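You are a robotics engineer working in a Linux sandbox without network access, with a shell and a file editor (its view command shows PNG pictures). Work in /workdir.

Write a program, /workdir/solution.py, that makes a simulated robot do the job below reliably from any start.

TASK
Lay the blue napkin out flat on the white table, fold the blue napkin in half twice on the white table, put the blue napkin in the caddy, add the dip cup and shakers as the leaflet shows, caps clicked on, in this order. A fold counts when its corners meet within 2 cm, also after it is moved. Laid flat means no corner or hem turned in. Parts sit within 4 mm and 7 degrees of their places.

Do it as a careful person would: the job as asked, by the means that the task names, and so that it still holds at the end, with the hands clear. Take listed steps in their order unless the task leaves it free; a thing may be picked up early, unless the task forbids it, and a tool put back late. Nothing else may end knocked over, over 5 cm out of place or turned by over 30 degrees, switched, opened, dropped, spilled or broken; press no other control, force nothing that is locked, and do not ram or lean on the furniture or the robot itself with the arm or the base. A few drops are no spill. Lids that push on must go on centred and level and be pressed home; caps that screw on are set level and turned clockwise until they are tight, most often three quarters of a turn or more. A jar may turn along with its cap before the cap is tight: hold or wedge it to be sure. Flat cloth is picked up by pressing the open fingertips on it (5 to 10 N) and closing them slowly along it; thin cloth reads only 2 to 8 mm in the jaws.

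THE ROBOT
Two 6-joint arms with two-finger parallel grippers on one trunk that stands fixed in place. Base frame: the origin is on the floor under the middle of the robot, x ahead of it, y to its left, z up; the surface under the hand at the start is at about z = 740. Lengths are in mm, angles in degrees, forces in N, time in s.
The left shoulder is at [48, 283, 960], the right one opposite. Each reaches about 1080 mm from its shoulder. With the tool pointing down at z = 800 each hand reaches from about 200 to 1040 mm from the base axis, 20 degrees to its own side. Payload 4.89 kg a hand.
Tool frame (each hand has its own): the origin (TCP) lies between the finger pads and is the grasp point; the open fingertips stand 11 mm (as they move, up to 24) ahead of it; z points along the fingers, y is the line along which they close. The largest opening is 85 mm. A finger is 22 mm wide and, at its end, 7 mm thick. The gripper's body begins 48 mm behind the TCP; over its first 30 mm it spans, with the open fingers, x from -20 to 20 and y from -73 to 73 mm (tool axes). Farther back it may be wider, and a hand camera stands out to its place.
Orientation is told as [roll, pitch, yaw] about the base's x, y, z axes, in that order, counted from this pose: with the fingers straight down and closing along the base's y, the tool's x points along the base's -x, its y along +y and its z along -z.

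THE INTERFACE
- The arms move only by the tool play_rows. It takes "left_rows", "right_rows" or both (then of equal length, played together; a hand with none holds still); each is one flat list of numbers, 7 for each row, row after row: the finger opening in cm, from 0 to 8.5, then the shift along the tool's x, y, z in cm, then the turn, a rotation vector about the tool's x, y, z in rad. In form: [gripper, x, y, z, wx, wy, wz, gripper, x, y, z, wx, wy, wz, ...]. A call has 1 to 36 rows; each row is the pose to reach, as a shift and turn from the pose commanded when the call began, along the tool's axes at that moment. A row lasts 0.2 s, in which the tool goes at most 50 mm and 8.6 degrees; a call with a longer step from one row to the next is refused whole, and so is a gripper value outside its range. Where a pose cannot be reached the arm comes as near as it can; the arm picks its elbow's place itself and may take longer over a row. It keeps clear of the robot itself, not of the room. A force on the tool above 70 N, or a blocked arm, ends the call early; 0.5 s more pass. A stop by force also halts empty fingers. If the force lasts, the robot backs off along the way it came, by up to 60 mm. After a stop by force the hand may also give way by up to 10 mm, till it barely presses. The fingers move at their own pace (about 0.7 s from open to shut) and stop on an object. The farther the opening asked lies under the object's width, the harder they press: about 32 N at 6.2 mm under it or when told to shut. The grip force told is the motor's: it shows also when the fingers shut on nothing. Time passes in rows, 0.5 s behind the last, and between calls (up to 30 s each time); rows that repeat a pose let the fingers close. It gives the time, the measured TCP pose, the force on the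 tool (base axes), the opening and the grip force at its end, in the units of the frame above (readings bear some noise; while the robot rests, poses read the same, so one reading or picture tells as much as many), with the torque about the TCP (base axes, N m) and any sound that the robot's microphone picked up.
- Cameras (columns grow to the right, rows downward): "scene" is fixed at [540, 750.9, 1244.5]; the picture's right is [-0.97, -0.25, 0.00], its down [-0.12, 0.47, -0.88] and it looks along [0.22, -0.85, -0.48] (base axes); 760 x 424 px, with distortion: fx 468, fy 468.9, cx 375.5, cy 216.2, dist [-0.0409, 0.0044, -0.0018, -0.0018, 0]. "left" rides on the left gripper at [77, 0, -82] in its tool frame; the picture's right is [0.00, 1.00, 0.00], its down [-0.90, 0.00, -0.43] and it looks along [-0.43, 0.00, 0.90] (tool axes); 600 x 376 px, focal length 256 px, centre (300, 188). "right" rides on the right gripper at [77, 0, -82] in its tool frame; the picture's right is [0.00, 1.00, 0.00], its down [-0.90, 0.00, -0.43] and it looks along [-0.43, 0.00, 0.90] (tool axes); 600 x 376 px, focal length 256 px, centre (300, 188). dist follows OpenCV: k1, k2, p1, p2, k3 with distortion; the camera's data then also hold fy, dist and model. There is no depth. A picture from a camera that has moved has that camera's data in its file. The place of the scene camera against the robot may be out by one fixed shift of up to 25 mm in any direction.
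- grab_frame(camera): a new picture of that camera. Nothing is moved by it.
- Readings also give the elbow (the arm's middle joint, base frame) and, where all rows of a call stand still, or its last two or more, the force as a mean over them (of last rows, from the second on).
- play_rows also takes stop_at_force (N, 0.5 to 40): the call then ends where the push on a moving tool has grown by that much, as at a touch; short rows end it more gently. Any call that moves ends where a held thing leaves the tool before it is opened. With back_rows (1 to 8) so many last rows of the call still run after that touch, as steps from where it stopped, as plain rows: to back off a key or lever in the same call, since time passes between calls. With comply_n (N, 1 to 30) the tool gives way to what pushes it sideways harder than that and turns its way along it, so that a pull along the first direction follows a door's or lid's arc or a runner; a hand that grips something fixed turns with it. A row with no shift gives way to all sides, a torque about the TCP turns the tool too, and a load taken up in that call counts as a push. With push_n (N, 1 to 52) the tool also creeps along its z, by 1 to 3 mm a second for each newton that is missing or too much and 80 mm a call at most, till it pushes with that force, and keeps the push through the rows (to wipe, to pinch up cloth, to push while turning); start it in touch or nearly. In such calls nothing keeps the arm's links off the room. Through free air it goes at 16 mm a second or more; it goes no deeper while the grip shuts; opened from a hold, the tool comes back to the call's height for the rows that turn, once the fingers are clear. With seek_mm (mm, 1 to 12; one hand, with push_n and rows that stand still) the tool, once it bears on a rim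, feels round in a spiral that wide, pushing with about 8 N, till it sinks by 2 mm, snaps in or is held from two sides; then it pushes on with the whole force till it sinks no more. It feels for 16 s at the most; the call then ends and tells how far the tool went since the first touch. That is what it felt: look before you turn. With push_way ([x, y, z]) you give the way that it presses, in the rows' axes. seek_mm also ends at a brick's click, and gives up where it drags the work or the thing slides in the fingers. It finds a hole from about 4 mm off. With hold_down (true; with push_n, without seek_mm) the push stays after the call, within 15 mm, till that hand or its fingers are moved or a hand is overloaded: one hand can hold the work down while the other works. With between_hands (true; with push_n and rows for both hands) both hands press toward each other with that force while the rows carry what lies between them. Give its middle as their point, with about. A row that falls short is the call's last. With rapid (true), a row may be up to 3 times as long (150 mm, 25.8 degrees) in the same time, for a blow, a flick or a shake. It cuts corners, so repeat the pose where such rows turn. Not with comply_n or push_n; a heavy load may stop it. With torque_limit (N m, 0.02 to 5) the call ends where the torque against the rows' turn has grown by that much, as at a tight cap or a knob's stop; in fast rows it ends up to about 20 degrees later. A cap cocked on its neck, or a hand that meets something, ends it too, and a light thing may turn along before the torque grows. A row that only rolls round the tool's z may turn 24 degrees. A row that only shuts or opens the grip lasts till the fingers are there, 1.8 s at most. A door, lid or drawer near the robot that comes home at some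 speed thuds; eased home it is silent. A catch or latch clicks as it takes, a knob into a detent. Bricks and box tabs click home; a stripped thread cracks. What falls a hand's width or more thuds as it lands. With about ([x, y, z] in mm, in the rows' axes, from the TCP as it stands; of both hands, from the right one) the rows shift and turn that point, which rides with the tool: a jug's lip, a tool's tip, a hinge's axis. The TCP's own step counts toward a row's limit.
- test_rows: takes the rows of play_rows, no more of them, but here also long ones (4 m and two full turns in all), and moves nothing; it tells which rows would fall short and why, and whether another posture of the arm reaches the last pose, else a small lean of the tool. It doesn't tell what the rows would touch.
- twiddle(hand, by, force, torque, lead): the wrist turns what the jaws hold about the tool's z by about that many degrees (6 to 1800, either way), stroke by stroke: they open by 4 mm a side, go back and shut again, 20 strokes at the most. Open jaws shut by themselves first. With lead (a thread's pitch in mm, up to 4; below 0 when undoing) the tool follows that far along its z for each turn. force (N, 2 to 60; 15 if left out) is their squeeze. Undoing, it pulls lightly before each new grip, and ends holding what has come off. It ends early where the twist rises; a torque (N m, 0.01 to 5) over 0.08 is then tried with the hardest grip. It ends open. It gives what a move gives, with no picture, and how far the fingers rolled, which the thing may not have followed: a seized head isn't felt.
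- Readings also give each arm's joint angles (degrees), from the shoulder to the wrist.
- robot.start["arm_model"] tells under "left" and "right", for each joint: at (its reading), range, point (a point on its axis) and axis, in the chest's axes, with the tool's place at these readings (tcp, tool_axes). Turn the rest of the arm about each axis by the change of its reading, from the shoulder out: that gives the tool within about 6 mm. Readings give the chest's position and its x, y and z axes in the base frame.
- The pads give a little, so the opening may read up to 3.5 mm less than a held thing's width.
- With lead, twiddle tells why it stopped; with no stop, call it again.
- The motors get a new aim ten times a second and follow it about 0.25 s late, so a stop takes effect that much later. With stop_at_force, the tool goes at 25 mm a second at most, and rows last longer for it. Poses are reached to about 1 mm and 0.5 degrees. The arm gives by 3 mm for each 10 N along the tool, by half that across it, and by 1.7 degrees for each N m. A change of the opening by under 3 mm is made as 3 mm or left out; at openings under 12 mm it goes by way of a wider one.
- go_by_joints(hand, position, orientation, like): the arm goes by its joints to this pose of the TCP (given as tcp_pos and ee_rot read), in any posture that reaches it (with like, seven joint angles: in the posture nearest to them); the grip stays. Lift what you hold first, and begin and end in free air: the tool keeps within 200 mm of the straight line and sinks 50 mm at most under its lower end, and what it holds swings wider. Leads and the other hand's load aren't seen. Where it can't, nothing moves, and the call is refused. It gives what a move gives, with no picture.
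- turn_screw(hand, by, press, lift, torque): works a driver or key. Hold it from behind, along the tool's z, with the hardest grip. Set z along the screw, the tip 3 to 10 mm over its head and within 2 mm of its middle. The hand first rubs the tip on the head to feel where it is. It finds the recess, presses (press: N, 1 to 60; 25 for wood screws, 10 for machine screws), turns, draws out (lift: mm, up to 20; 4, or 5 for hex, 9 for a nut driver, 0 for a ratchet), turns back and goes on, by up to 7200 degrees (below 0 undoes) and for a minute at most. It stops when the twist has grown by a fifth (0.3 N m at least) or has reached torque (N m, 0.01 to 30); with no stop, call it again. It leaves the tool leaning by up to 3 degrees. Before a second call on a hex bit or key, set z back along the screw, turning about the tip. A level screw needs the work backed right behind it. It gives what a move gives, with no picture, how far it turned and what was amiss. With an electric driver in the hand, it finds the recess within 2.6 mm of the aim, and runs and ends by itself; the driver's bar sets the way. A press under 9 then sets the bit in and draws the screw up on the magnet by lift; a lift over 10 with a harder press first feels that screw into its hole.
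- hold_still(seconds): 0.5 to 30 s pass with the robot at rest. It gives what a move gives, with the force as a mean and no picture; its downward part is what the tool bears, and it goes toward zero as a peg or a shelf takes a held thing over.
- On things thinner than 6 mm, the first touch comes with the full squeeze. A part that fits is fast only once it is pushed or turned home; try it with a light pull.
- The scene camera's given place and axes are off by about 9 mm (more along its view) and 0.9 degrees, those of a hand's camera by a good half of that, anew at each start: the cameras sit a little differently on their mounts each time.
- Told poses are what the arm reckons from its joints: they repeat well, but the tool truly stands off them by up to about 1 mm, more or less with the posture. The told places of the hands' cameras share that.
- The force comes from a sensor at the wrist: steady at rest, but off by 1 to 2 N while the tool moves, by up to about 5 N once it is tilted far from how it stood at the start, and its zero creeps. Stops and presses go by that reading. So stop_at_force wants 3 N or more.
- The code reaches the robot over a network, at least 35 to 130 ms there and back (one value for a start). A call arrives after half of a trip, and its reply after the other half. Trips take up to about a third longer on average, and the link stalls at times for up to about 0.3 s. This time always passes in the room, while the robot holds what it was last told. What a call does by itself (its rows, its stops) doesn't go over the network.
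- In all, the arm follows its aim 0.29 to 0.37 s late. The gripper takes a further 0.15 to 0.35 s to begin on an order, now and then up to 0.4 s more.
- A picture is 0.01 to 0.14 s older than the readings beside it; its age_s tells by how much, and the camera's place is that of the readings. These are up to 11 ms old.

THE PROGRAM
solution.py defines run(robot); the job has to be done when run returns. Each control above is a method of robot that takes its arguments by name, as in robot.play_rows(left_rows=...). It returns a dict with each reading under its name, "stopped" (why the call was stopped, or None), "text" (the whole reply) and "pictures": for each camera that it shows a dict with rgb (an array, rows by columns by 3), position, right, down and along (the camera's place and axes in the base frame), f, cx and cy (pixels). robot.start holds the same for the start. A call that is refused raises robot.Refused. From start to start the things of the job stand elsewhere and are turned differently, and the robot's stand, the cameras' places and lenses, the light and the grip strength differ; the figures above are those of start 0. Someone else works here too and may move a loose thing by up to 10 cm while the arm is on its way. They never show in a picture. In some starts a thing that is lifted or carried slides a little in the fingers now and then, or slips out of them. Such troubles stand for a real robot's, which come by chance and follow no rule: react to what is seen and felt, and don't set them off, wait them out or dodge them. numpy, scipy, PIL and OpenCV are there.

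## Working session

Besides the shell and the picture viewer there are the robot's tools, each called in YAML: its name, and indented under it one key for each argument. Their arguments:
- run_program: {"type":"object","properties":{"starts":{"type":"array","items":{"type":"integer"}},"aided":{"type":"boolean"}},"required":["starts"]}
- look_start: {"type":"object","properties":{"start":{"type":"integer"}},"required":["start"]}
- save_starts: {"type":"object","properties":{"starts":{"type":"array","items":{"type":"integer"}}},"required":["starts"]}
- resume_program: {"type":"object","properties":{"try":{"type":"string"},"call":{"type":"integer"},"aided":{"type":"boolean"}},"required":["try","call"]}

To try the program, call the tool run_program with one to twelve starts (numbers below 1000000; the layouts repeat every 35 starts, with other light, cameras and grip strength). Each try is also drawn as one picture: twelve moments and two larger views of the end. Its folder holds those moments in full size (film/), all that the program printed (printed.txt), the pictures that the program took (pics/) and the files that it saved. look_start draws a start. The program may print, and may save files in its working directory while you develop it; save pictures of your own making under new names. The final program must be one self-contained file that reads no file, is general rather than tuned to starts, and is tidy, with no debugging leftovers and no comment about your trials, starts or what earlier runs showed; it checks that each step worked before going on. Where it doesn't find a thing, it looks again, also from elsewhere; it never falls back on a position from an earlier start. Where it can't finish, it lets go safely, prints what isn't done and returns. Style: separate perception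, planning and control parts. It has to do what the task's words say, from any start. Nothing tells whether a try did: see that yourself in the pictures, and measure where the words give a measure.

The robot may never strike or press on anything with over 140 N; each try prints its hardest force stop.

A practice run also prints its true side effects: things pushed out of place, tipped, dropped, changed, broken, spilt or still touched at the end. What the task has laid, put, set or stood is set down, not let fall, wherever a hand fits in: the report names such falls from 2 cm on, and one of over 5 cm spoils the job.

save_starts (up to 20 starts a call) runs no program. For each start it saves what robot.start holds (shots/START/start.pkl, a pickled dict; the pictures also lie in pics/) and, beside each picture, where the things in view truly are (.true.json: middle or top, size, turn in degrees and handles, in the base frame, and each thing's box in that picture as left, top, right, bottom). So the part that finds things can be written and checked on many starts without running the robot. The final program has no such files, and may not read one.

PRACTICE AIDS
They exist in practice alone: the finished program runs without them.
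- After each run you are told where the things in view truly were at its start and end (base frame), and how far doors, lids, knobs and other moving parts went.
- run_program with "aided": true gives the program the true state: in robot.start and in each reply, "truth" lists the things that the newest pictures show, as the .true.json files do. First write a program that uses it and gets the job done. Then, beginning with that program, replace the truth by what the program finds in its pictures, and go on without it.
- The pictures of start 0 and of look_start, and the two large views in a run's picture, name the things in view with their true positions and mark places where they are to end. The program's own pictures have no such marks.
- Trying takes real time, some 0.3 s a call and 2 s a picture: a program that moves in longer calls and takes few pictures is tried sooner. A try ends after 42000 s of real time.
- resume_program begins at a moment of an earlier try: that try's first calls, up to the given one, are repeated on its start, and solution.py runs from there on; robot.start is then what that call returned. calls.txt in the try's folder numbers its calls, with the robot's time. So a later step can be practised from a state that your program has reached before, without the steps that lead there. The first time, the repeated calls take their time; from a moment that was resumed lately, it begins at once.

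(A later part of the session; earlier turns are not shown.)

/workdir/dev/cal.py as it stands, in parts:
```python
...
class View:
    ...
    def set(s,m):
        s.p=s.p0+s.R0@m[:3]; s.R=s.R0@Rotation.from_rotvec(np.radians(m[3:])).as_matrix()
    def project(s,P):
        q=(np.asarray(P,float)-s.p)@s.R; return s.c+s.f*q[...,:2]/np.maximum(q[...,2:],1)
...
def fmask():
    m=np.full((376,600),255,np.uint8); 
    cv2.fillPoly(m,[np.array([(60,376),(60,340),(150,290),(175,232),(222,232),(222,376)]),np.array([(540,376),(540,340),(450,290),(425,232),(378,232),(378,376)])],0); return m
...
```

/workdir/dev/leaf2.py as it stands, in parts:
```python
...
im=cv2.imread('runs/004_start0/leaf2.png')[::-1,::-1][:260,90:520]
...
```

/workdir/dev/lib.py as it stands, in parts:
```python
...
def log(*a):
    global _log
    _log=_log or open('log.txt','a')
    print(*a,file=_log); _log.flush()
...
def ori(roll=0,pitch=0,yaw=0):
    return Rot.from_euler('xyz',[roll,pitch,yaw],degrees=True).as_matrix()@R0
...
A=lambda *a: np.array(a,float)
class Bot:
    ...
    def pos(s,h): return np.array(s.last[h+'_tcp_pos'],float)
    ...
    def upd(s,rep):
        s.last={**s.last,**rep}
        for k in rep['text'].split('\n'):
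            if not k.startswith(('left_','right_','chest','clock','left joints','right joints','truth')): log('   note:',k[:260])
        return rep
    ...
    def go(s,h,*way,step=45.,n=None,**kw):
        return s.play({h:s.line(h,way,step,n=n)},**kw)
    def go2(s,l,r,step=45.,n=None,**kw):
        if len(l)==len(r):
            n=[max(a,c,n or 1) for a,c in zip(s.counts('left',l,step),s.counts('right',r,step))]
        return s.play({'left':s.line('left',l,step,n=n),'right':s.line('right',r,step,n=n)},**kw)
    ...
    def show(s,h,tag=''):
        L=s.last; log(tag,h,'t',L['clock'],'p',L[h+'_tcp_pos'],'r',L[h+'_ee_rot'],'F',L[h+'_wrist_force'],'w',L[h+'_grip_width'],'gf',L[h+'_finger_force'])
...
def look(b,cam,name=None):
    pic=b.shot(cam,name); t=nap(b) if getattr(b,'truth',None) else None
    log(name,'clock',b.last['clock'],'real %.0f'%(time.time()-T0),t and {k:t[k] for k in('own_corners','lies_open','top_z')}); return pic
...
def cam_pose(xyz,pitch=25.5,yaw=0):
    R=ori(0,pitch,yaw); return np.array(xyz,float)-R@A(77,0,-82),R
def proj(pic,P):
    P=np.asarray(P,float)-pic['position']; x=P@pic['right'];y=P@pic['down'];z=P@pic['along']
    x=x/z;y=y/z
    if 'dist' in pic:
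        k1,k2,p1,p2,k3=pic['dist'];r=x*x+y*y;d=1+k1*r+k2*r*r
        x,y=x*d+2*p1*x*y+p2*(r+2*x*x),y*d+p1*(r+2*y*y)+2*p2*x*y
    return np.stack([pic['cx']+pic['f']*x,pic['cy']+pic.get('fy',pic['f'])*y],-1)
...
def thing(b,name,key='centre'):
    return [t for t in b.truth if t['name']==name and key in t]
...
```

```bash
cd /workdir && for f in e7 f7 f12 g1; do echo "#### $f"; cat dev/$f.py; done; echo "#### cal"; cat dev/cal.py; nproc; free -g
```

```text
#### e7
def stretch_lay(b,ty,tag,yl=0,yr=0,xe=835):
    yc=ty+75
    pl,pr=b.pos('left'),b.pos('right'); d=min(np.linalg.norm(pl-pr),400)
    b.go2([(pl+A(0,0,120),),((520,yc+d/2,1090),ori(0,0,yl))],[(pr+A(0,0,120),),((520,yc-d/2,1090),ori(0,0,yr))])
    b.show('left'); b.show('right')
    b.go2([((520,yc+220,1090),)],[((520,yc-220,1090),)],stop_at_force=3)
    b.show('left','stretched'); b.show('right','stretched')
    look(b,'scene',tag+'_hang')
    d=np.linalg.norm(b.pos('left')-b.pos('right'))-4; log('span',d)
    way=[(440,1070),(440,900),(500,810),(600,790),(xe,775)]
    b.go2([((x,yc+d/2,z),) for x,z in way],[((x,yc-d/2,z),) for x,z in way],step=35)
    look(b,'scene',tag+'_laid')
def letgo(b,ty):
    pl,pr=b.pos('left'),b.pos('right')
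    b.go2([(None,None,30),(None,None,30),(pl+A(0,0,80),),(*cam_pose((690,ty+50,1100),18),85)],[(None,None,30),(None,None,30),(pr+A(0,0,80),),((600,ty-350,950),ori(),85)])
@safe
def run(robot):
    b=Bot(robot); b.truth=robot.start['truth']
    b.go2([cam_pose((640,250,1180),12)],[((560,-400,1000),ori())]); look(b,'left','a0')
    ty=park_aided(b); m=np.array(nap(b)['centre'])
    b.go('left',(*cam_pose((720,m[1],1050),8),85)); C=outline(look(b,'left','a1'),ty,750)
    p=C[np.argmin(C[:,0]+0.7*C[:,1])]; d=inward(C,p)
    pinch(b,{'left':(p+d*12,ori(0,0,yaw_for(d)))},z0=785)
    q=(660,ty-150,1205); R=lean('left',q,30)
    b.go('left',((*m[:2],950),),((720,ty+150,1205),R),(q,R),((660,ty+50,990),),((660,ty+210,820),ori()),((660,ty+290,785),))
    P=b.pos('left')[:2]
    b.go('right',(*cam_pose((640,ty-20,1080),16),85))
    C=outline(look(b,'right','c_kite'),ty)
    a=C[np.argmax(np.linalg.norm(C-P,axis=1))]
    u=unit(P-a); n=A(-u[1],u[0]); r=np.linalg.norm(C-P,axis=1)
    e=C[np.argmax(np.abs((C-a)@n)-1000*(r<240))]; de=inward(C,e)
    log('A',a,'E',e)
    pinch(b,{'right':(e+de*12,ori(0,0,yaw_for(de,0)))})
    stretch_lay(b,ty,'d'); letgo(b,ty)
    C=outline(look(b,'left','e_tri'),ty)
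    key=int(round(robot.start['left_tcp_pos'][0]))
    round3(b,ty,VAR[key])
def variant(v,c,u,n,h):
    """c corner, u along held hem (inward), n into the cloth"""
    pref=-90 if h=='left' else 90
    dg=unit(u+n)
    if v==1: return c+6*n+14*u,yaw_for(n,pref),24
    if v==2: return c+12*n+14*u,yaw_for(n,pref),36
    if v==3: return c+12*dg,yaw_for(dg,0),30
    if v==4: return c+6*u+12*n,yaw_for(u,0),24
    if v==5: return c+20*u+12*n,yaw_for(u,0),20
    if v==6: return c+15*dg,yaw_for(u-n,0),30
    if v==7: return c+20*n+14*u,yaw_for(n,pref),20
    if v==8: return c+20*dg,yaw_for(dg,0),46
def round3(b,ty,V):
    K=np.array(nap(b)['own_corners']); i=np.argsort(K[:,0])[:2]; log('near',i)
    l,r=sorted(K[i,:2],key=lambda p:-p[1]); u=unit(l-r); n=A(u[1],-u[0]); ang=np.degrees(np.arctan2(n[1],n[0]))
    vl=variant(V[0],l,-u,n,'left'); vr=variant(V[1],r,u,n,'right'); log('variants',V,vl,vr)
    pinch(b,{'left':(vl[0],ori(0,0,vl[1])),'right':(vr[0],ori(0,0,vr[1]))},w={'left':vl[2],'right':vr[2]})
    look(b,'left','f_pinch_l'); look(b,'right','f_pinch_r')
    pl,pr=b.pos('left'),b.pos('right'); d=np.linalg.norm(pl-pr)-3; yc=ty+40
    way=[(520,1110),(440,1070),(440,900),(500,810),(600,790),(840,775),(855,769)]
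    Rl,Rr=ori(0,0,vl[1]-ang),ori(0,0,vr[1]-ang)
    b.go2([(pl+A(30,0,150),)]+[((x,yc+d/2,z),Rl) for x,z in way],[(pr+A(30,0,150),)]+[((x,yc-d/2,z),Rr) for x,z in way],step=40)
    look(b,'left','g_laid_l'); look(b,'right','g_laid_r')
    pl,pr=b.pos('left'),b.pos('right')
    b.go2([(None,None,30),(None,None,30),(None,None,30)],[(None,None,30),(None,None,30),(None,None,30)])
    look(b,'left','h_open_l'); look(b,'right','h_open_r')
    b.go2([(pl+A(0,0,70),),(pl+A(-20,0,100),ori(),85)],[(pr+A(0,0,70),),(pr+A(-20,0,100),ori(),85)])
    look(b,'left','i_up_l'); look(b,'right','i_up_r')
    b.go2([(*cam_pose((690,ty+50,1100),18),85)],[((600,ty-350,950),ori(),85)])
    look(b,'left','j_flat')
VAR={706: (1, 2), 530: (3, 4), 600: (5, 6), 655: (7, 8), 622: (2, 1), 594: (4, 3), 576: (8, 5), 662: (6, 7)}
#### f7
def midfold(b,P,R,d,end,tag,w=40,L=167):
    """P: hand->xy, lay toward d, end: shift of the crease"""
    pinch(b,{h:(P[h],R[h]) for h in P},w=w,nclose=6); tr(b,tag+' pinched')
    for h in P: look(b,h,tag+'1'+h[0])
    way=[(0,0,800),(0,0,945),(1,-200,945),(1,-165,900),(1,-80,810),(1,-30,785),(1,0,772)]
    W={h:[((*(P[h]+k*end+d*s),z),R[h]) for k,s,z in way] for h in P}
    b.go2(W['left'][:3],W['right'][:3],step=30); tr(b,'hang')
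    b.go2(W['left'][3:],W['right'][3:],step=30); tr(b,'laid')
    pl,pr=b.pos('left'),b.pos('right')
    b.go2([(None,None,40)]*2+[(pl+A(0,0,100),None,85)],[(None,None,40)]*2+[(pr+A(0,0,100),None,85)]); tr(b,'up')
    for h in P: look(b,h,tag+'2'+h[0])
@safe
def run(robot):
    b=Bot(robot); b.truth=robot.start['truth']; tr(b,'start')
    K=KK(b)[:,:2]; nr,nl,fl,fr=K
    u=unit(nl-nr); n=A(u[1],-u[0]); R=ori(0,0,yaw_for(u,0))
    b.go2([((560,200,900),ori())],[((800,-200,900),ori())])
    P={'left':nr+u*161+n*12,'right':fr+u*158-n*12}
    midfold(b,P,{'left':R,'right':R},u,u*40-n*10,'a')
    K=KK(b)[:,:2]; n=unit(K[2]-K[1]); u=A(-n[1],n[0]); m=(K[1]+K[2])/2
    log('protrusion',(K[0]-K[1])@u,(K[3]-K[2])@u)
    b.go2([((m[0],m[1]+250,880),ori(0,0,-90))],[((m[0],m[1]-50,880),ori(0,0,90))])
    P={'left':m+u*158,'right':m+u*4}
    midfold(b,P,{'left':ori(0,0,yaw_for(n,-90)),'right':ori(0,0,yaw_for(n,90))},n,n*60,'b')
    K=KK(b); log('spread',max(np.linalg.norm(a-c) for a in K for c in K))
    b.go2([((600,300,950),ori(),85)],[cam_pose((m[0]-60,m[1]+80,950),15)+(85,)]); look(b,'right','c')
#### f12
def spread(b):
    K=KK(b); log('spread',max(np.linalg.norm(a-c) for a in K for c in K))
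def transfer(b,deep,w):
    K=KK(b)[:,:2]; n=A(1,0); u=A(-n[1],n[0]); e=K[1]+n*163+u*78
    R=ori(0,0,yaw_for(n,90)); R=Rot.from_rotvec(A(*u,0)*np.radians(3)).as_matrix()@R
    epinch(b,{'right':(e,-n,R)},F=8,w=w,deep=deep); tr(b,'pinched'); look(b,'right','d')
    p=b.pos('right')
    b.go('right',(p+A(0,0,50),),(p+A(-60,0,130),),(p+A(-140,0,190),),step=30); tr(b,'hang'); look(b,'right','e')
    y=-365
    b.go('right',((500,y,950),),((490,y,860),),((540,y,815),),((620,y,800),),((690,y,785),),((722,y,775),),step=30); tr(b,'laid'); look(b,'right','f')
    p=b.pos('right')
    b.go('right',(None,None,40),(None,None,40),(p+A(0,0,80),),cam_pose((620,y,950),15)+(85,)); look(b,'right','g'); spread(b)
@safe
def run(robot):
    b=Bot(robot); b.truth=robot.start['truth']; tr(b,'start')
    K=KK(b)[:,:2]; n=unit(K[2]-K[1]); u=A(-n[1],n[0]); m=(K[1]+K[2])/2
    b.go2([((m[0],m[1]+250,880),ori(0,0,-90))],[((m[0],m[1]-50,880),ori(0,0,90))])
    R={'left':ori(0,0,yaw_for(n,-90)),'right':ori(0,0,yaw_for(n,90))}
    spinch(b,{'left':(m+u*156,R['left'],u*0),'right':(m-u*4,R['right'],u*14)},nclose=4); tr(b,'pinched')
    P={h:b.pos(h)[:2] for h in R}; d=np.linalg.norm(P['left']-P['right'])+2; yc=-40
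    way=[(470,945),(460,850),(500,810),(580,795),(700,780),(740,772)]
    W={h:[((*P[h],945),)]+[((x,yc+s*d/2,z),ori(0,0,-90*s)) for x,z in way] for h,s in(('left',1),('right',-1))}
    b.go2(W['left'],W['right'],step=35); tr(b,'laid')
    pl,pr=b.pos('left'),b.pos('right')
    b.go2([(None,None,40)]*2+[(pl+A(0,0,100),None,85)],[(None,None,40)]*2+[(pr+A(0,0,100),None,85)]); tr(b,'up'); spread(b)
    look(b,'left','a'); look(b,'right','b')
    b.go2([((600,300,950),ori(),85)],[cam_pose((620,yc,950),15)+(85,)]); look(b,'right','c')
    transfer(b,18,32)
#### g1
def view(T,dist,tilt,yaw,roll=0):
    R=ori(0,0,yaw)@R0.T@ori(roll,25.5-tilt,0)
    along=R@A(-0.43,0,0.903); down=R@A(-0.903,0,-0.43)
    aim=unit(along-0.12*down)
    return A(*T)-aim*dist-R@A(77,0,-82),R,85
@safe
def run(robot):
    b=Bot(robot); b.truth=robot.start['truth']
    b.go2([cam_pose((660,260,1170),16)+(85,)],[cam_pose((660,-340,1170),16)+(85,)]); look(b,'left','l0'); look(b,'right','r0')
    c=thing(b,'caddy')[0]['centre']; ty=c[1]+310
    L=(760,ty+300,750); Rr=(740,ty-300,760)
    V=[(330,12,75,0),(330,12,-75,0),(270,38,0,0),(300,10,0,22),(380,0,130,0)]
    for i,(d,t,y,r) in enumerate(V):
        b.go2([view(L,d,t,y,r)],[view(Rr,d,t,y if i!=4 else -y,-r)]); b.show('left'); b.show('right')
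        look(b,'left','l%d'%(i+1)); look(b,'right','r%d'%(i+1))
#### cal
import numpy as np, cv2, pickle, glob, time, itertools
from scipy.spatial.transform import Rotation
from scipy.optimize import least_squares
class View:
    def __init__(s,pic,mount=np.zeros(6)):
        s.rgb=pic['rgb']; s.f=pic['f']; s.c=np.array([pic['cx'],pic['cy']])
        s.p0=np.array(pic['position'],float); s.R0=np.array([pic['right'],pic['down'],pic['along']],float).T
        s.truth=pic.get('truth'); s.set(mount)
    def set(s,m):
        s.p=s.p0+s.R0@m[:3]; s.R=s.R0@Rotation.from_rotvec(np.radians(m[3:])).as_matrix()
    def project(s,P):
        q=(np.asarray(P,float)-s.p)@s.R; return s.c+s.f*q[...,:2]/np.maximum(q[...,2:],1)
    def rays(s,uv):
        d=np.concatenate([(uv-s.c)/s.f,np.ones((len(uv),1))],1)@s.R.T; return d/np.linalg.norm(d,axis=1,keepdims=True)
def fmask():
    m=np.full((376,600),255,np.uint8); 
    cv2.fillPoly(m,[np.array([(60,376),(60,340),(150,290),(175,232),(222,232),(222,376)]),np.array([(540,376),(540,340),(450,290),(425,232),(378,232),(378,376)])],0); return m
def calib(V):
    sift=cv2.SIFT_create(contrastThreshold=0.015); F=[]
    for v in V:
        k,d=sift.detectAndCompute(cv2.cvtColor(v.rgb,cv2.COLOR_RGB2GRAY),fmask()); F.append((np.array([q.pt for q in k])-0.25+OFF,d))
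    def gap(i,j,a,b):
        ra,rb=V[i].rays(a),V[j].rays(b); n=np.cross(ra,rb); s=np.linalg.norm(n,axis=1)+1e-9; base=V[j].p-V[i].p
        t=np.einsum('ij,ij->i',np.cross(base,rb),n)/s**2
        return n@base/s*V[i].f/np.maximum(t,100),V[i].p[2]+ra[:,2]*t
    M=[]
    for i,j in itertools.combinations(range(len(V)),2):
        m=[a for a,b in cv2.BFMatcher().knnMatch(F[i][1],F[j][1],2) if a.distance<0.8*b.distance]
        if not m: continue
        a=F[i][0][[q.queryIdx for q in m]]; b=F[j][0][[q.trainIdx for q in m]]
        g,z=gap(i,j,a,b); ok=(abs(g)<25)&(z>700)&(z<1020)
        M.append((i,j,a[ok],b[ok]))
    def res(x):
        for v in V: v.set(x)
        return np.concatenate([gap(*m)[0] for m in M]+[x/[6,6,6,1,1,1]*0.5])
    x=np.zeros(6)
    for sc in(4,1.5,0.6): r=least_squares(res,x,loss='cauchy',f_scale=sc); x=r.x
    e=res(x); cov=np.linalg.inv(r.jac.T@r.jac)*0.25
    return x,len(e),(abs(e)<1).sum(),np.median(abs(e)),np.sqrt(np.diag(cov))
OFF=0
if __name__=='__main__':
    np.set_printoptions(precision=2,suppress=True,linewidth=200)
    for d in sorted(glob.glob('runs/023*')):
        for h in 'lr':
            V=[View(pickle.load(open(f'{d}/{h}{i}.pkl','rb'))) for i in range(6)]
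            t=time.time(); r=calib(V); print(d[5:],h,*r[:3],'%.2f'%r[3],r[4],'%.1fs'%(time.time()-t))
    p=pickle.load(open(f'{d}/l0.pkl','rb')); print({k:v for k,v in p.items() if k not in('rgb','truth')})
2
               total        used        free      shared  buff/cache   available
Mem:               3           0           3           0           0           3
Swap:              0           0           0
```

```bash
cd /workdir && python3 -c "
import pickle
for s in (1,4):
  p=pickle.load(open(f'runs/007_start{s}/wells.pkl','rb'))
  for t in p['truth']: print(t)
  print()
"; ls runs/007_start1 runs/022_start18; cat runs/022_start18/printed.txt | head -30; tail -8 runs/022_start18/calls.txt; cat dev/top.py dev/mont.py; cat start0/pics/000_right.json; ls shots | head -50
```

```text
{'name': 'blue napkin', 'centre': [853.0, 216.0, 759.0], 'corners': [[941.0, 293.0, 752.0], [753.0, 286.0, 749.0], [852.0, 114.0, 742.0], [974.0, 159.0, 752.0]], 'top_z': 797.0, 'own_corners': [[776.0, 277.0, 741.0], [765.0, 182.0, 750.0], [962.0, 191.0, 740.0], [926.0, 299.0, 741.0]], 'lies_open': 0.26}
{'name': 'white table', 'top': [820.0, -55.0, 740.0], 'size': [626.0, 1240.0], 'yaw': 0.0}
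{'name': 'salt shaker', 'centre': [682.0, 108.0, 775.0], 'size': [40.0, 40.0, 70.0], 'yaw': 131.0, 'tilt': 0, 'foot_top_z': [740.0, 810.0]}
{'name': 'pepper shaker', 'centre': [728.0, 316.0, 775.0], 'size': [40.0, 40.0, 70.0], 'yaw': 37.0, 'tilt': 0, 'foot_top_z': [740.0, 810.0]}
{'name': 'dip cup', 'centre': [650.0, 433.0, 762.0], 'size': [40.0, 40.0, 44.0], 'yaw': -139.0, 'tilt': 0, 'foot_top_z': [740.0, 784.0]}
{'name': 'shaker cap', 'centre': [815.0, 425.0, 748.0], 'size': [39.0, 39.0, 16.0], 'yaw': 132.0, 'tilt': 0, 'foot_top_z': [740.0, 756.0]}
{'name': 'shaker cap', 'centre': [568.0, 144.0, 748.0], 'size': [39.0, 39.0, 16.0], 'yaw': 160.0, 'tilt': 0, 'foot_top_z': [740.0, 756.0]}
{'name': 'caddy', 'centre': [689.0, -365.0, 754.0], 'size': [216.0, 280.0, 28.0], 'yaw': -90.0, 'tilt': 0, 'foot_top_z': [740.0, 768.0]}
{'name': 'caddy leaflet', 'centre': [1011.0, -127.0, 873.0], 'size': [420.0, 193.0, 265.0], 'yaw': -90.0, 'tilt': 0, 'foot_top_z': [740.0, 1005.0]}

{'name': 'blue napkin', 'centre': [769.0, 245.0, 760.0], 'corners': [[662.0, 294.0, 760.0], [673.0, 195.0, 748.0], [804.0, 166.0, 745.0], [864.0, 327.0, 743.0]], 'top_z': 798.0, 'own_corners': [[667.0, 291.0, 741.0], [673.0, 195.0, 748.0], [815.0, 308.0, 775.0], [853.0, 332.0, 741.0]], 'lies_open': 0.21}
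{'name': 'white table', 'top': [820.0, -55.0, 740.0], 'size': [626.0, 1240.0], 'yaw': 0.0}
{'name': 'salt shaker', 'centre': [583.0, 75.0, 775.0], 'size': [40.0, 40.0, 70.0], 'yaw': 165.0, 'tilt': 0, 'foot_top_z': [740.0, 810.0]}
{'name': 'pepper shaker', 'centre': [588.0, 328.0, 775.0], 'size': [40.0, 40.0, 70.0], 'yaw': 148.0, 'tilt': 0, 'foot_top_z': [740.0, 810.0]}
{'name': 'dip cup', 'centre': [655.0, 320.0, 762.0], 'size': [40.0, 40.0, 44.0], 'yaw': -180.0, 'tilt': 0, 'foot_top_z': [740.0, 784.0]}
{'name': 'shaker cap', 'centre': [732.0, 464.0, 748.0], 'size': [39.0, 39.0, 16.0], 'yaw': -46.0, 'tilt': 0, 'foot_top_z': [740.0, 756.0]}
{'name': 'shaker cap', 'centre': [730.0, 302.0, 748.0], 'size': [39.0, 39.0, 16.0], 'yaw': 9.0, 'tilt': 0, 'foot_top_z': [740.0, 756.0]}
{'name': 'caddy', 'centre': [689.0, -365.0, 754.0], 'size': [216.0, 280.0, 28.0], 'yaw': -90.0, 'tilt': 0, 'foot_top_z': [740.0, 768.0]}
{'name': 'caddy leaflet', 'centre': [997.0, -128.0, 873.0], 'size': [420.0, 193.0, 265.0], 'yaw': -90.0, 'tilt': 0, 'foot_top_z': [740.0, 1005.0]}

runs/007_start1:
caddy.pkl
caddy.png
calls.txt
film
film.png
nap.pkl
nap.png
part0.pkl
part0.png
part1.pkl
part1.png
part2.pkl
part2.png
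part3.pkl
part3.png
part4.pkl
part4.png
pics
printed.txt
sl1.pkl
sl1.png
sl2.pkl
sl2.png
sl3.pkl
sl3.png
solution.py
sr1.pkl
sr1.png
wells.pkl
wells.png

runs/022_start18:
a.pkl
a.png
b.pkl
b.png
c.pkl
c.png
calls.txt
d.pkl
d.png
e.pkl
e.png
f.pkl
f.png
film
film.png
g.pkl
g.png
log.txt
pics
printed.txt
solution.py
56 148.1 s play_rows
57 148.2 s grab_frame
58 150.9 s play_rows
59 151.1 s grab_frame
60 157.2 s play_rows
61 157.3 s grab_frame
62 161.9 s play_rows
63 162.0 s grab_frame
# usage: top.py out cols span scale pkl...   rectified top views centred on the napkin with true corners
import sys
exec(open('/workdir/dev/lib.py').read())
out,cols,span,sc=sys.argv[1],int(sys.argv[2]),float(sys.argv[3]),float(sys.argv[4]); ims=[]
for f in sys.argv[5:]:
    pic=pickle.load(open(f,'rb')); t=[t for t in pic['truth'] if t['name']=='blue napkin'][0]; c=t['centre']
    n=int(span*sc); g=(n/2-np.arange(n))/sc
    X,Y=np.meshgrid(c[0]+g,c[1]+g,indexing='ij')
    q=proj(pic,np.stack([X,Y,X*0+742],-1)).astype(np.float32)
    im=cv2.remap(pic['rgb'][:,:,::-1],q[...,0],q[...,1],cv2.INTER_CUBIC)
    for i,k in enumerate(t['own_corners']):
        k=np.array(k);o=pic['position'];k2=o+(k-o)*(742-o[2])/(k[2]-o[2])
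        p=(int(n/2-(k2[1]-c[1])*sc),int(n/2-(k2[0]-c[0])*sc)); cv2.circle(im,p,4,(0,0,255),1); cv2.putText(im,str(i),(p[0]+5,p[1]),0,0.45,(0,0,255),1)
    cv2.putText(im,'/'.join(f.split('/')[-2:])[:-4]+' %.2f'%t['lies_open'],(4,14),0,0.45,(0,120,0),1); ims.append(im)
while len(ims)%cols: ims.append(ims[0]*0)
cv2.imwrite(out,np.vstack([np.hstack(ims[i:i+cols]) for i in range(0,len(ims),cols)]),[1,90])
import sys,cv2,numpy as np
# usage: mont.py out cols scale files...
out,cols,sc=sys.argv[1],int(sys.argv[2]),float(sys.argv[3])
ims=[]
for f in sys.argv[4:]:
    im=cv2.imread(f)
    if im is None: continue
    im=cv2.resize(im,None,fx=sc,fy=sc,interpolation=cv2.INTER_CUBIC if sc>1 else cv2.INTER_AREA)
    cv2.putText(im,f.split('/')[-1][:-4],(4,14),0,0.45,(0,255,0),1); ims.append(im)
H=max(i.shape[0] for i in ims);W=max(i.shape[1] for i in ims)
rows=(len(ims)+cols-1)//cols
M=np.zeros((H*rows,W*cols,3),np.uint8)
for k,i in enumerate(ims): M[k//cols*H:k//cols*H+i.shape[0],k%cols*W:k%cols*W+i.shape[1]]=i
cv2.imwrite(out,M,[1,90] if out.endswith('jpg') else [])
{"position": [589.1, -245.3, 1068.5], "right": [-0.003, 1.0, 0.0023], "down": [0.903, 0.0018, 0.4297], "along": [0.4297, 0.0034, -0.903], "f": 255.5, "cx": 300.0, "cy": 188.0, "age_s": 0.033}0
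1
10
11
12
13
14
15
16
17
18
19
2
20
21
22
23
24
25
26
27
28
29
3
30
31
32
33
34
4
5
6
7
8
9
```

View /workdir/start0/pics/000_right.png

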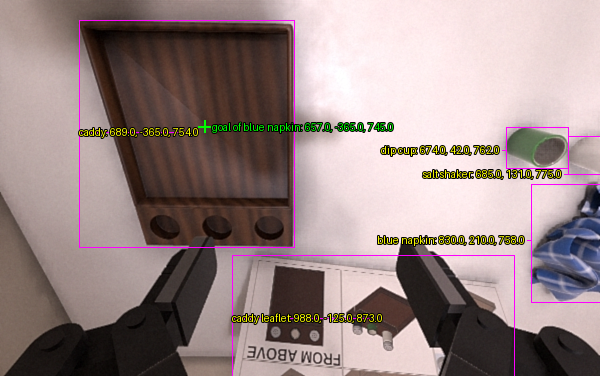

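```bash
cd /workdir && python3 dev/mont.py dev/a.jpg 3 0.85 runs/023_start1/r{0,1,2,3,4,5}.png && python3 - <<'E'
import pickle,cv2,numpy as np
exec(open('dev/lib.py').read())
ims=[]
for s in (1,4,9):
  row=[]
  for i in range(5):
    p=pickle.load(open(f'runs/007_start{s}/part{i}.pkl','rb'))
    T=[t for t in p['truth'] if t['name'] in('salt shaker','shaker cap','pepper shaker','dip cup')]
    q=[proj(p,t['centre']) for t in T]; k=np.argmin([np.linalg.norm(a-[300,200]) for a in q]); u,v=q[k].astype(int)
    if s==1: print(T[k]['name'],T[k]['centre'],p['position'],q[k])
    c=cv2.getRectSubPix(p['rgb'][:,:,::-1].copy(),(130,130),(float(u),float(v)))
    row.append(cv2.resize(c,None,fx=2.3,fy=2.3,interpolation=cv2.INTER_CUBIC))
  ims.append(np.hstack(row))
cv2.imwrite('dev/b.jpg',np.vstack(ims),[1,92])
E
```

```text
salt shaker [682.0, 108.0, 775.0] [606.1 108.5 965.4] [299.78438825 171.01356931]
pepper shaker [728.0, 316.0, 775.0] [651.7 317.5 965.5] [298.94622978 171.38371018]
dip cup [650.0, 433.0, 762.0] [574.  433.3 939.2] [300.29040557 178.59554052]
shaker cap [815.0, 425.0, 748.0] [738.3 426.5 911.8] [298.35959188 186.43466059]
shaker cap [568.0, 144.0, 748.0] [491.3 144.2 909.5] [298.53366893 187.04022824]
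```

View /workdir/dev/a.jpg

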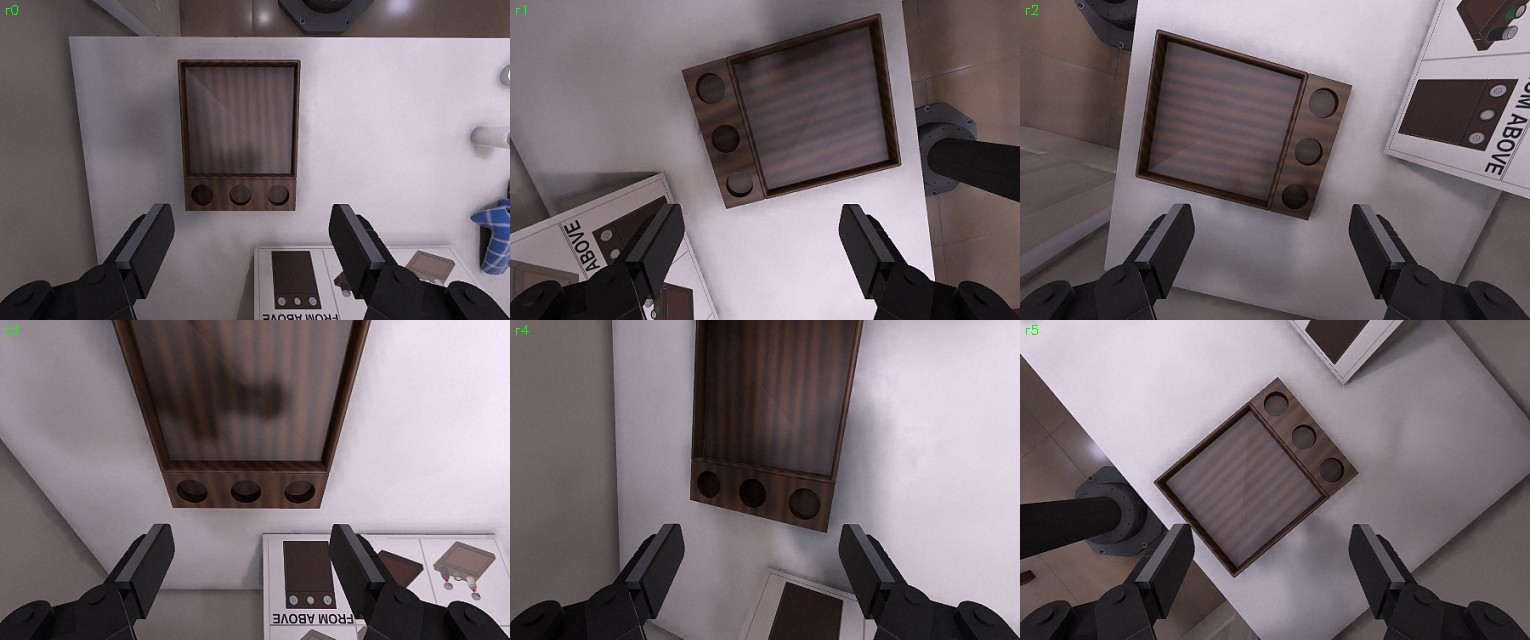

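View /workdir/dev/b.jpg

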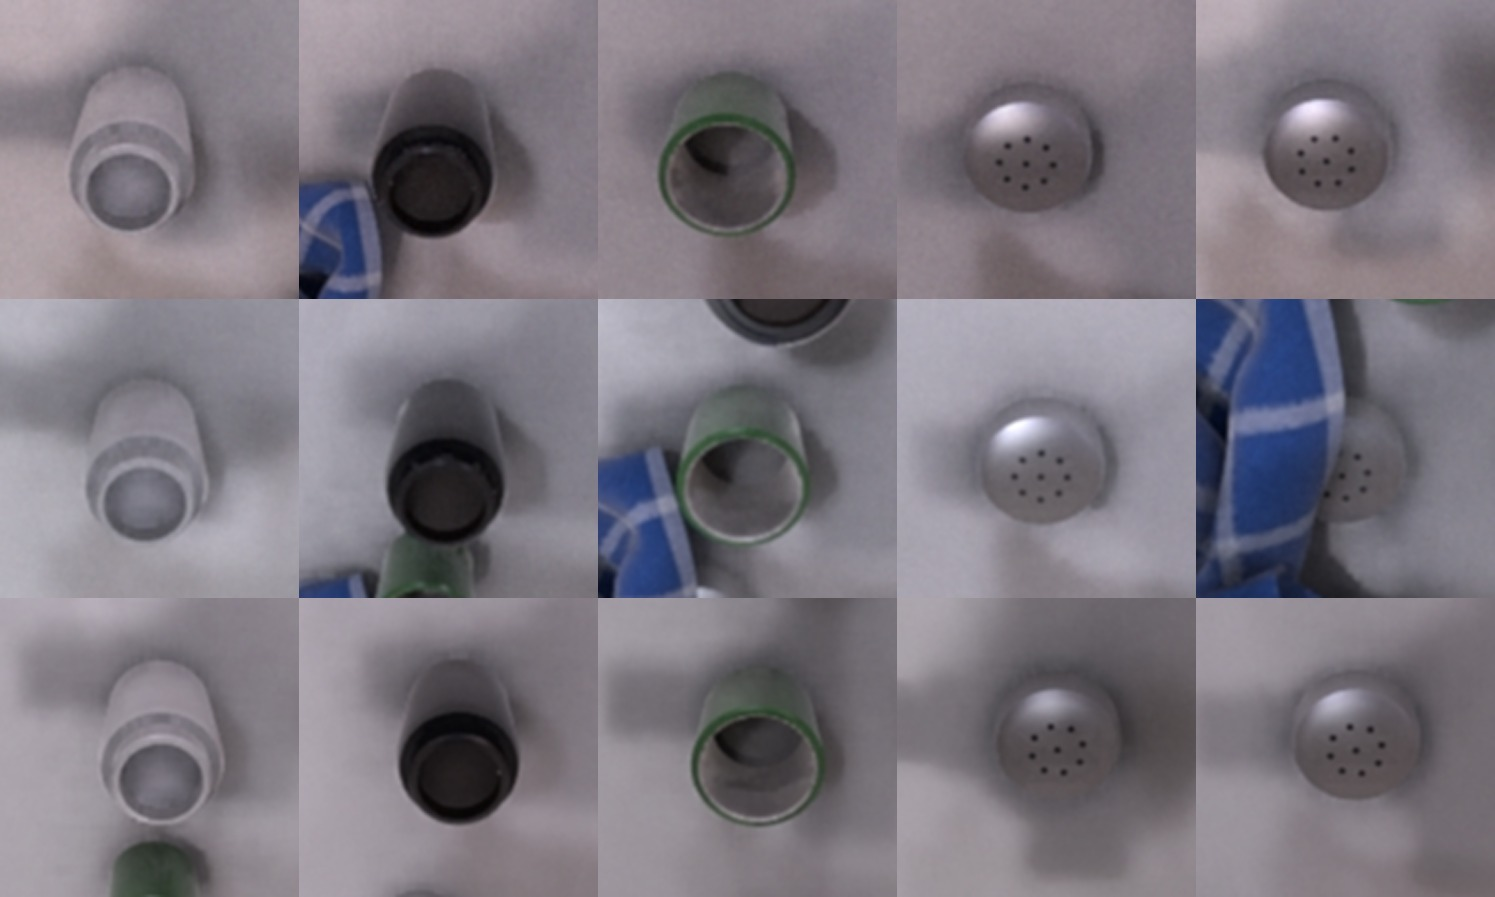

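```bash
cd /workdir && cat > dev/m1.py <<'E'
import sys,pickle,glob,numpy as np,cv2
sys.path.insert(0,'dev')
from cal import View,fmask
from scipy.optimize import least_squares
from scipy.ndimage import map_coordinates
np.set_printoptions(precision=2,suppress=True,linewidth=200)
FM=fmask()
def model(g,c):
    # g: tray half, tray top, block half, block top, block end, well x, pitch, radius
    h,zt,bh,bz,be,wx,wp,wr=g
    boxes=[(-140,-140+2*h,h,zt),(-140+2*h-2,be,bh,bz)]
    P=[];T=[];K=[];H=[]
    s=np.linspace(.06,.94,22)[:,None]
    for x0,x1,w,z in boxes:
        C=np.array([(x0,-w),(x1,-w),(x1,w),(x0,w)])
        H.append(np.array([(*p,zz) for p in C for zz in(740,z)])+[*c,0])
        for zz in(740,z):
            for a,b in zip(C,np.roll(C,-1,0)):
                P.append(np.c_[a+(b-a)*s,np.full(len(s),zz)]); T.append(np.tile([*(b-a)/np.linalg.norm(b-a),0],(len(s),1))); K+=[0]*len(s)
    a=np.arange(24)*np.pi/12
    for y in(-wp,0,wp):
        P.append(np.c_[wx+wr*np.cos(a),y+wr*np.sin(a),a*0+bz]); T.append(np.c_[-np.sin(a),np.cos(a),a*0]); K+=[1]*24
    return np.vstack(P)+[*c,0],np.vstack(T),np.array(K),H
def search(v,P,T,K,H,R):
    q=v.project(P); t=v.project(P+T)-q; t/=np.linalg.norm(t,axis=1,keepdims=True); n=np.c_[-t[:,1],t[:,0]]
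    m=np.zeros((376*2,600*2),np.uint8)
    for h in H: cv2.fillConvexPoly(m,cv2.convexHull((v.project(h)*2).round().astype(np.int32)),1)
    at=lambda im,p: map_coordinates(im,[p[...,1],p[...,0]],order=1)
    sg=at(m.astype(float),(q-1.2*n)*2)-at(m.astype(float),(q+1.2*n)*2)
    n[sg<0]*=-1
    ok=((abs(sg)>.9)|(K==1))&(at(FM,q)>250)&(q>8).all(1)&(q<[592,368]).all(1)
    s=np.arange(-R,R+.1,.25); pr=0
    for k in(-1,0,1): pr=pr+at(v.g,q[:,None]+s[None,:,None]*n[:,None]+k*t[:,None])/3
    d=(pr[:,4:]-pr[:,:-4]); d[K==1]=abs(d[K==1]); j=d.argmax(1); mx=d.max(1)
    w=np.clip(d-0.6*mx[:,None],0,None)*(abs(np.arange(d.shape[1])-j[:,None])<7)
    off=(w*s[2:-2]).sum(1)/(w.sum(1)+1e-9)
    ok&=(mx>np.where(K==1,3,8))&(j>0)&(j<d.shape[1]-1)
    return np.flatnonzero(ok),(q+off[:,None]*n)[ok],n[ok]
out={}
for d in sorted(glob.glob('runs/023*')):
    V=[View(pickle.load(open(f'{d}/r{i}.pkl','rb'))) for i in range(6)]
    for v in V: v.g=cv2.GaussianBlur(v.rgb.astype(np.float32).mean(2),(0,0),.6)
    c=[t for t in V[0].truth if t['name']=='caddy'][0]['centre'][:2]
    x0=np.r_[np.zeros(6),0,0,108,768,104,762,140,108,72,21.5,0]
    x=x0.copy()
    for R in(12,6,3,2,2):
        for v in V: v.set(x[:6])
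        M=model(x[8:16],c+x[6:8]); E=[search(v,*M,R) for v in V]
        def res(x):
            P,T,K,_=model(x[8:16],c+x[6:8]); r=[]
            for v,(i,e,n) in zip(V,E):
                v.set(x[:6]); r.append((((v.project(P[i])-e)*n).sum(1)+x[16]*(K[i]==0))*np.where(K[i]==1,R<5,1))
            return np.concatenate(r+[(x-x0)/np.r_[6,6,6,1,1,1,20,20,[5]*8,1]*.3])
        x=least_squares(res,x,loss='cauchy',f_scale=R/6).x
    e=res(x); print(d[5:],x[:6],x[6:8],x[8:],len(e),np.median(abs(e)).round(2)); out[d]=x
print(np.median(list(out.values()),0)[6:])
v=V[1]; im=cv2.resize(v.rgb[:,:,::-1],None,fx=3,fy=3,interpolation=cv2.INTER_CUBIC); im=(255*(im/255)**.6).astype(np.uint8)
for p in v.project(M[0][E[1][0]]): cv2.circle(im,tuple(((p+.5)*3).astype(int)),1,(0,255,0),-1)
cv2.imwrite('dev/a.jpg',im[:850,500:1500])
E
python3 dev/m1.py
```

```text
Traceback (most recent call last):
  File "/workdir/dev/m1.py", line 43, in <module>
    c=[t for t in V[0].truth if t['name']=='caddy'][0]['centre'][:2]
      ~~~~~~~~~~~~~~~~~~~~~~~~~~~~~~~~~~~~~~~~~~~~~~~~^^^^^^^^^^
KeyError: 'centre'
```

View /workdir/dev/a.jpg

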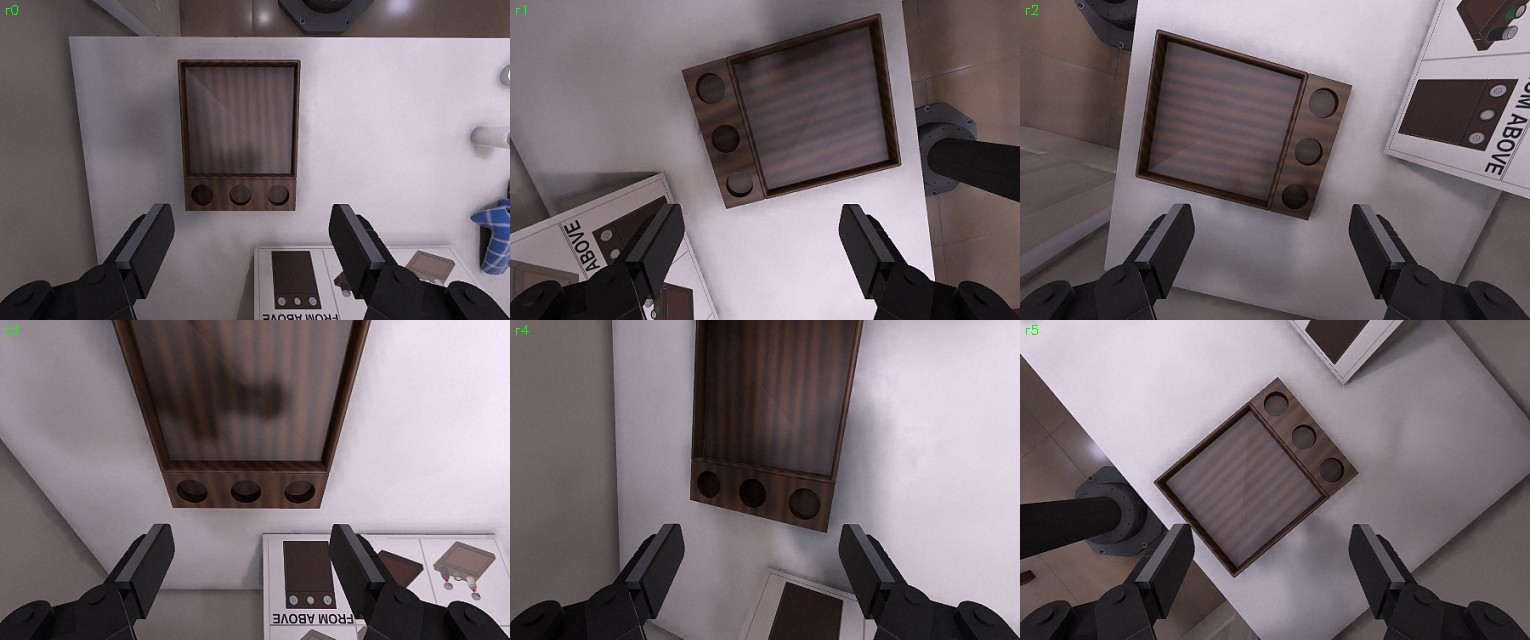

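```bash
cd /workdir && sed -i "s/c=\[t for t in V\[0\].truth if t\['name'\]=='caddy'\]\[0\]\['centre'\]\[:2\]/c=np.array([t for t in V[0].truth if t['name']=='caddy' and 'centre' in t][0]['centre'][:2])/" dev/m1.py && python3 -c "
import pickle
p=pickle.load(open('runs/023_start1/r0.pkl','rb'))
for t in p['truth']:
  if 'caddy' in t['name']: print(t)"; python3 dev/m1.py
```

```text
{'name': 'caddy', 'top': [657.0, -365.0, 745.0], 'size': [204.0, 204.0], 'yaw': -90.0}
{'name': 'caddy', 'centre': [689.0, -365.0, 754.0], 'size': [216.0, 280.0, 28.0], 'yaw': -90.0, 'tilt': 0, 'foot_top_z': [740.0, 768.0]}
{'name': 'caddy leaflet', 'centre': [1011.0, -127.0, 873.0], 'size': [420.0, 193.0, 265.0], 'yaw': -90.0, 'tilt': 0, 'foot_top_z': [740.0, 1005.0]}
023_start1 [ 1.4  -0.97 -3.55 -0.2   0.23 -0.18] [-1.36 -0.62] [108.82 767.97 109.   766.95 142.23 109.57  74.54  21.21  -0.27] 1165 0.1
023_start13 [ 2.7   0.01  2.58 -0.09 -0.16 -0.21] [0.34 0.59] [108.32 766.3  108.12 765.92 140.72 108.26  73.89  20.73  -0.49] 1139 0.12
023_start14 [-1.96  3.43 -5.53 -0.04 -0.22  0.26] [0.71 0.16] [107.98 766.74 107.97 766.03 140.12 107.84  73.89  20.7   -0.33] 1182 0.13
023_start19 [ 3.56 -0.41 -5.86 -0.02  0.25  0.15] [-0.59 -0.01] [108.1  767.3  108.27 766.13 140.76 108.59  74.31  21.03  -0.04] 1143 0.1
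023_start2 [ 4.77 -2.49 -3.77  0.01  0.02 -0.05] [0.88 0.65] [107.24 767.94 107.33 766.89 138.7  107.04  73.91  20.96   0.29] 1162 0.11
023_start24 [ 0.39 -2.32  4.82 -0.16 -0.34 -0.27] [1.48 0.3 ] [107.61 766.38 107.64 765.48 139.25 107.44  74.    21.06   0.22] 1171 0.13
023_start3 [ 1.71  1.06 -1.14 -0.25 -0.02  0.31] [-0.91 -0.03] [108.81 766.93 108.95 766.06 142.12 109.2   74.18  20.93  -0.62] 1125 0.11
023_start4 [ 2.   -2.67  1.05 -0.19  0.31  0.19] [0.47 0.2 ] [108.09 767.66 108.28 766.59 140.55 108.57  74.41  21.15   0.12] 1170 0.11
023_start5 [ 5.12  2.76 -3.04  0.64  0.66  0.08] [-0.68  0.47] [108.68 768.53 108.88 767.65 141.91 108.94  74.15  20.97  -0.61] 1115 0.13
023_start7 [-4.62  1.82 -3.09 -0.12 -0.04 -0.15] [ 0.84 -0.8 ] [107.91 767.02 108.02 766.24 139.88 107.62  73.99  21.02  -0.11] 1172 0.11
023_start8 [-2.86  3.08 -3.49  0.31  0.11  0.18] [-0.15  0.28] [108.12 767.   108.08 766.38 140.4  108.39  74.18  21.1    0.08] 1167 0.1
023_start9 [ 1.84 -2.7  -8.51  0.3   0.6  -0.27] [0.01 0.52] [107.52 767.23 107.59 766.02 139.44 107.79  74.16  20.91   0.28] 1158 0.11
[  0.18   0.24 108.09 767.13 108.1  766.19 140.47 108.32  74.15  21.    -0.07]
```

```bash
cd /workdir && cat > dev/h1.py <<'E'
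def part(b,name,i=0):
    return [t for t in b.last['truth'] if t['name']==name and 'centre' in t][i]
def parts(b,tag):
    log(tag,[(t['name'],t['centre'],t.get('tilt')) for t in b.last['truth'] if 'centre' in t and t['name'] not in('caddy leaflet','blue napkin')])
def grab(b,h,c,z,yaw=0,g=34):
    R=ori(0,0,yaw)
    b.go(h,((*c,880),R,62),((*c,z),R,62),(None,None,g),(None,None,g),(None,None,g)); b.show(h,'grabbed')
def still(b,h,n,**kw):
    return b.upd(b.r.play_rows(**{h+'_rows':[b.grip[h]/10,0,0,0,0,0,0]*n},**kw))
@safe
def run(robot):
    b=Bot(robot); b.truth=robot.start['truth']
    b.go2([cam_pose((640,300,1170),16)+(85,)],[cam_pose((640,-340,1100),16)+(85,)]); look(b,'left','a'); P=[t for t in b.truth if 'centre' in t]; log(P)
    look(b,'right','b'); cad=A(*thing(b,'caddy')[0]['centre'][:2]); ty=cad[1]+310
    W={'dip cup':cad+[108,0],'salt shaker':cad+[108,74],'pepper shaker':cad+[108,-74]}
    caps=[t for t in P if t['name']=='shaker cap']
    jobs=[(t,W[n],z,e) for n,z,e in(('dip cup',776,(0,0)),('salt shaker',788,(2.,0)),('pepper shaker',788,(0,-3))) for t in P if t['name']==n]+[(caps[0],W['salt shaker'],765,(0,0)),(caps[1],W['pepper shaker'],765,(2,1))]
    q=A(640,ty+20)
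    for k,(t,w,z,e) in enumerate(jobs):
        c=A(*t['centre'][:2]); log('=====',t['name'])
        if k==3: z=766
        grab(b,'left',c,z)
        b.go('left',((*c,z+85),),((*q,z+85),),((*q,z+10),),((*q,z),),(None,None,None),(None,None,60),(None,None,60),((*q,880),),((600,300,900),))
        b.go('right',((*q,900),ori(),70)); look(b,'right','p%d'%k); q2=min([A(*s['centre'][:2]) for s in b.truth if s['name']==t['name']],key=lambda p:np.linalg.norm(p-q)); log(q,q2)
        grab(b,'right',q2,z,90); look(b,'right','q%d'%k)
        w=w+e; top=(767 if k<3 else 812+5)+z-740
        b.go('right',((*q2,z+95),),((*w,z+95),),((*w,top+8),)); b.show('right','above'); look(b,'right','r%d'%k)
        b.go('right',((*w,top-40),),stop_at_force=4); b.show('right','touch'); parts(b,'')
        if k>=3 or b.pos('right')[2]>top-10:
            rep=still(b,'right',6,push_n=12 if k<3 else 45,seek_mm=5); b.show('right','seek'); parts(b,'')
        look(b,'right','s%d'%k)
        p=b.pos('right')
        b.go('right',(None,None,56),(None,None,56),((*p[:2],900),),((*(p[:2]+[-30,0]),920),None,85)); look(b,'right','t%d'%k); parts(b,'left')
E
cat dev/lib.py dev/h1.py > solution.py
```

```text
(no output)
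```

resume_program:
  try: "022_start18"
  call: 62
  aided: true

```text
start 18: the program ran to its end; ended at 333 s after 67 calls; force stops 0; side effects: none; picture: runs/024_start18/film.png
truly, at the start (base frame, mm): blue napkin middle [830.0, 210.0, 758.0], its own corners [[736.0, 257.0, 741.0], [730.0, 156.0, 755.0], [926.0, 158.0, 741.0], [888.0, 310.0, 741.0]], 26% lying open; white table top [820.0, -55.0, 740.0], turned 0.0 degrees; caddy top [657.0, -365.0, 745.0], turned -90.0 degrees; salt shaker middle [596.0, 304.0, 775.0], turned -73.0 degrees; pepper shaker middle [801.0, 415.0, 775.0], turned -66.0 degrees; dip cup middle [635.0, 212.0, 762.0], turned 173.0 degrees; shaker cap middle [754.0, 309.0, 748.0], turned 83.0 degrees; shaker cap middle [677.0, 330.0, 748.0], turned 11.0 degrees; caddy middle [689.0, -365.0, 754.0], turned -90.0 degrees; caddy leaflet middle [1001.0, -205.0, 873.0], turned -84.0 degrees
truly, at the end (base frame, mm): blue napkin middle [646.0, -365.0, 748.0], its own corners [[567.0, -445.0, 756.0], [569.0, -444.0, 754.0], [569.0, -444.0, 751.0], [567.0, -438.0, 746.0]], 26% lying open; white table top [820.0, -55.0, 740.0], turned 0.0 degrees; caddy top [657.0, -365.0, 745.0], turned -90.0 degrees; salt shaker middle [797.0, -292.0, 783.0], turned -72.0 degrees; pepper shaker middle [796.0, -439.0, 783.0], turned -64.0 degrees; dip cup middle [797.0, -366.0, 770.0], turned 171.0 degrees; shaker cap middle [797.0, -292.0, 817.0], turned 80.0 degrees; shaker cap middle [796.0, -439.0, 816.0], turned 12.0 degrees; caddy middle [689.0, -365.0, 754.0], turned -90.0 degrees; caddy leaflet middle [1001.0, -205.0, 873.0], turned -84.0 degrees
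```

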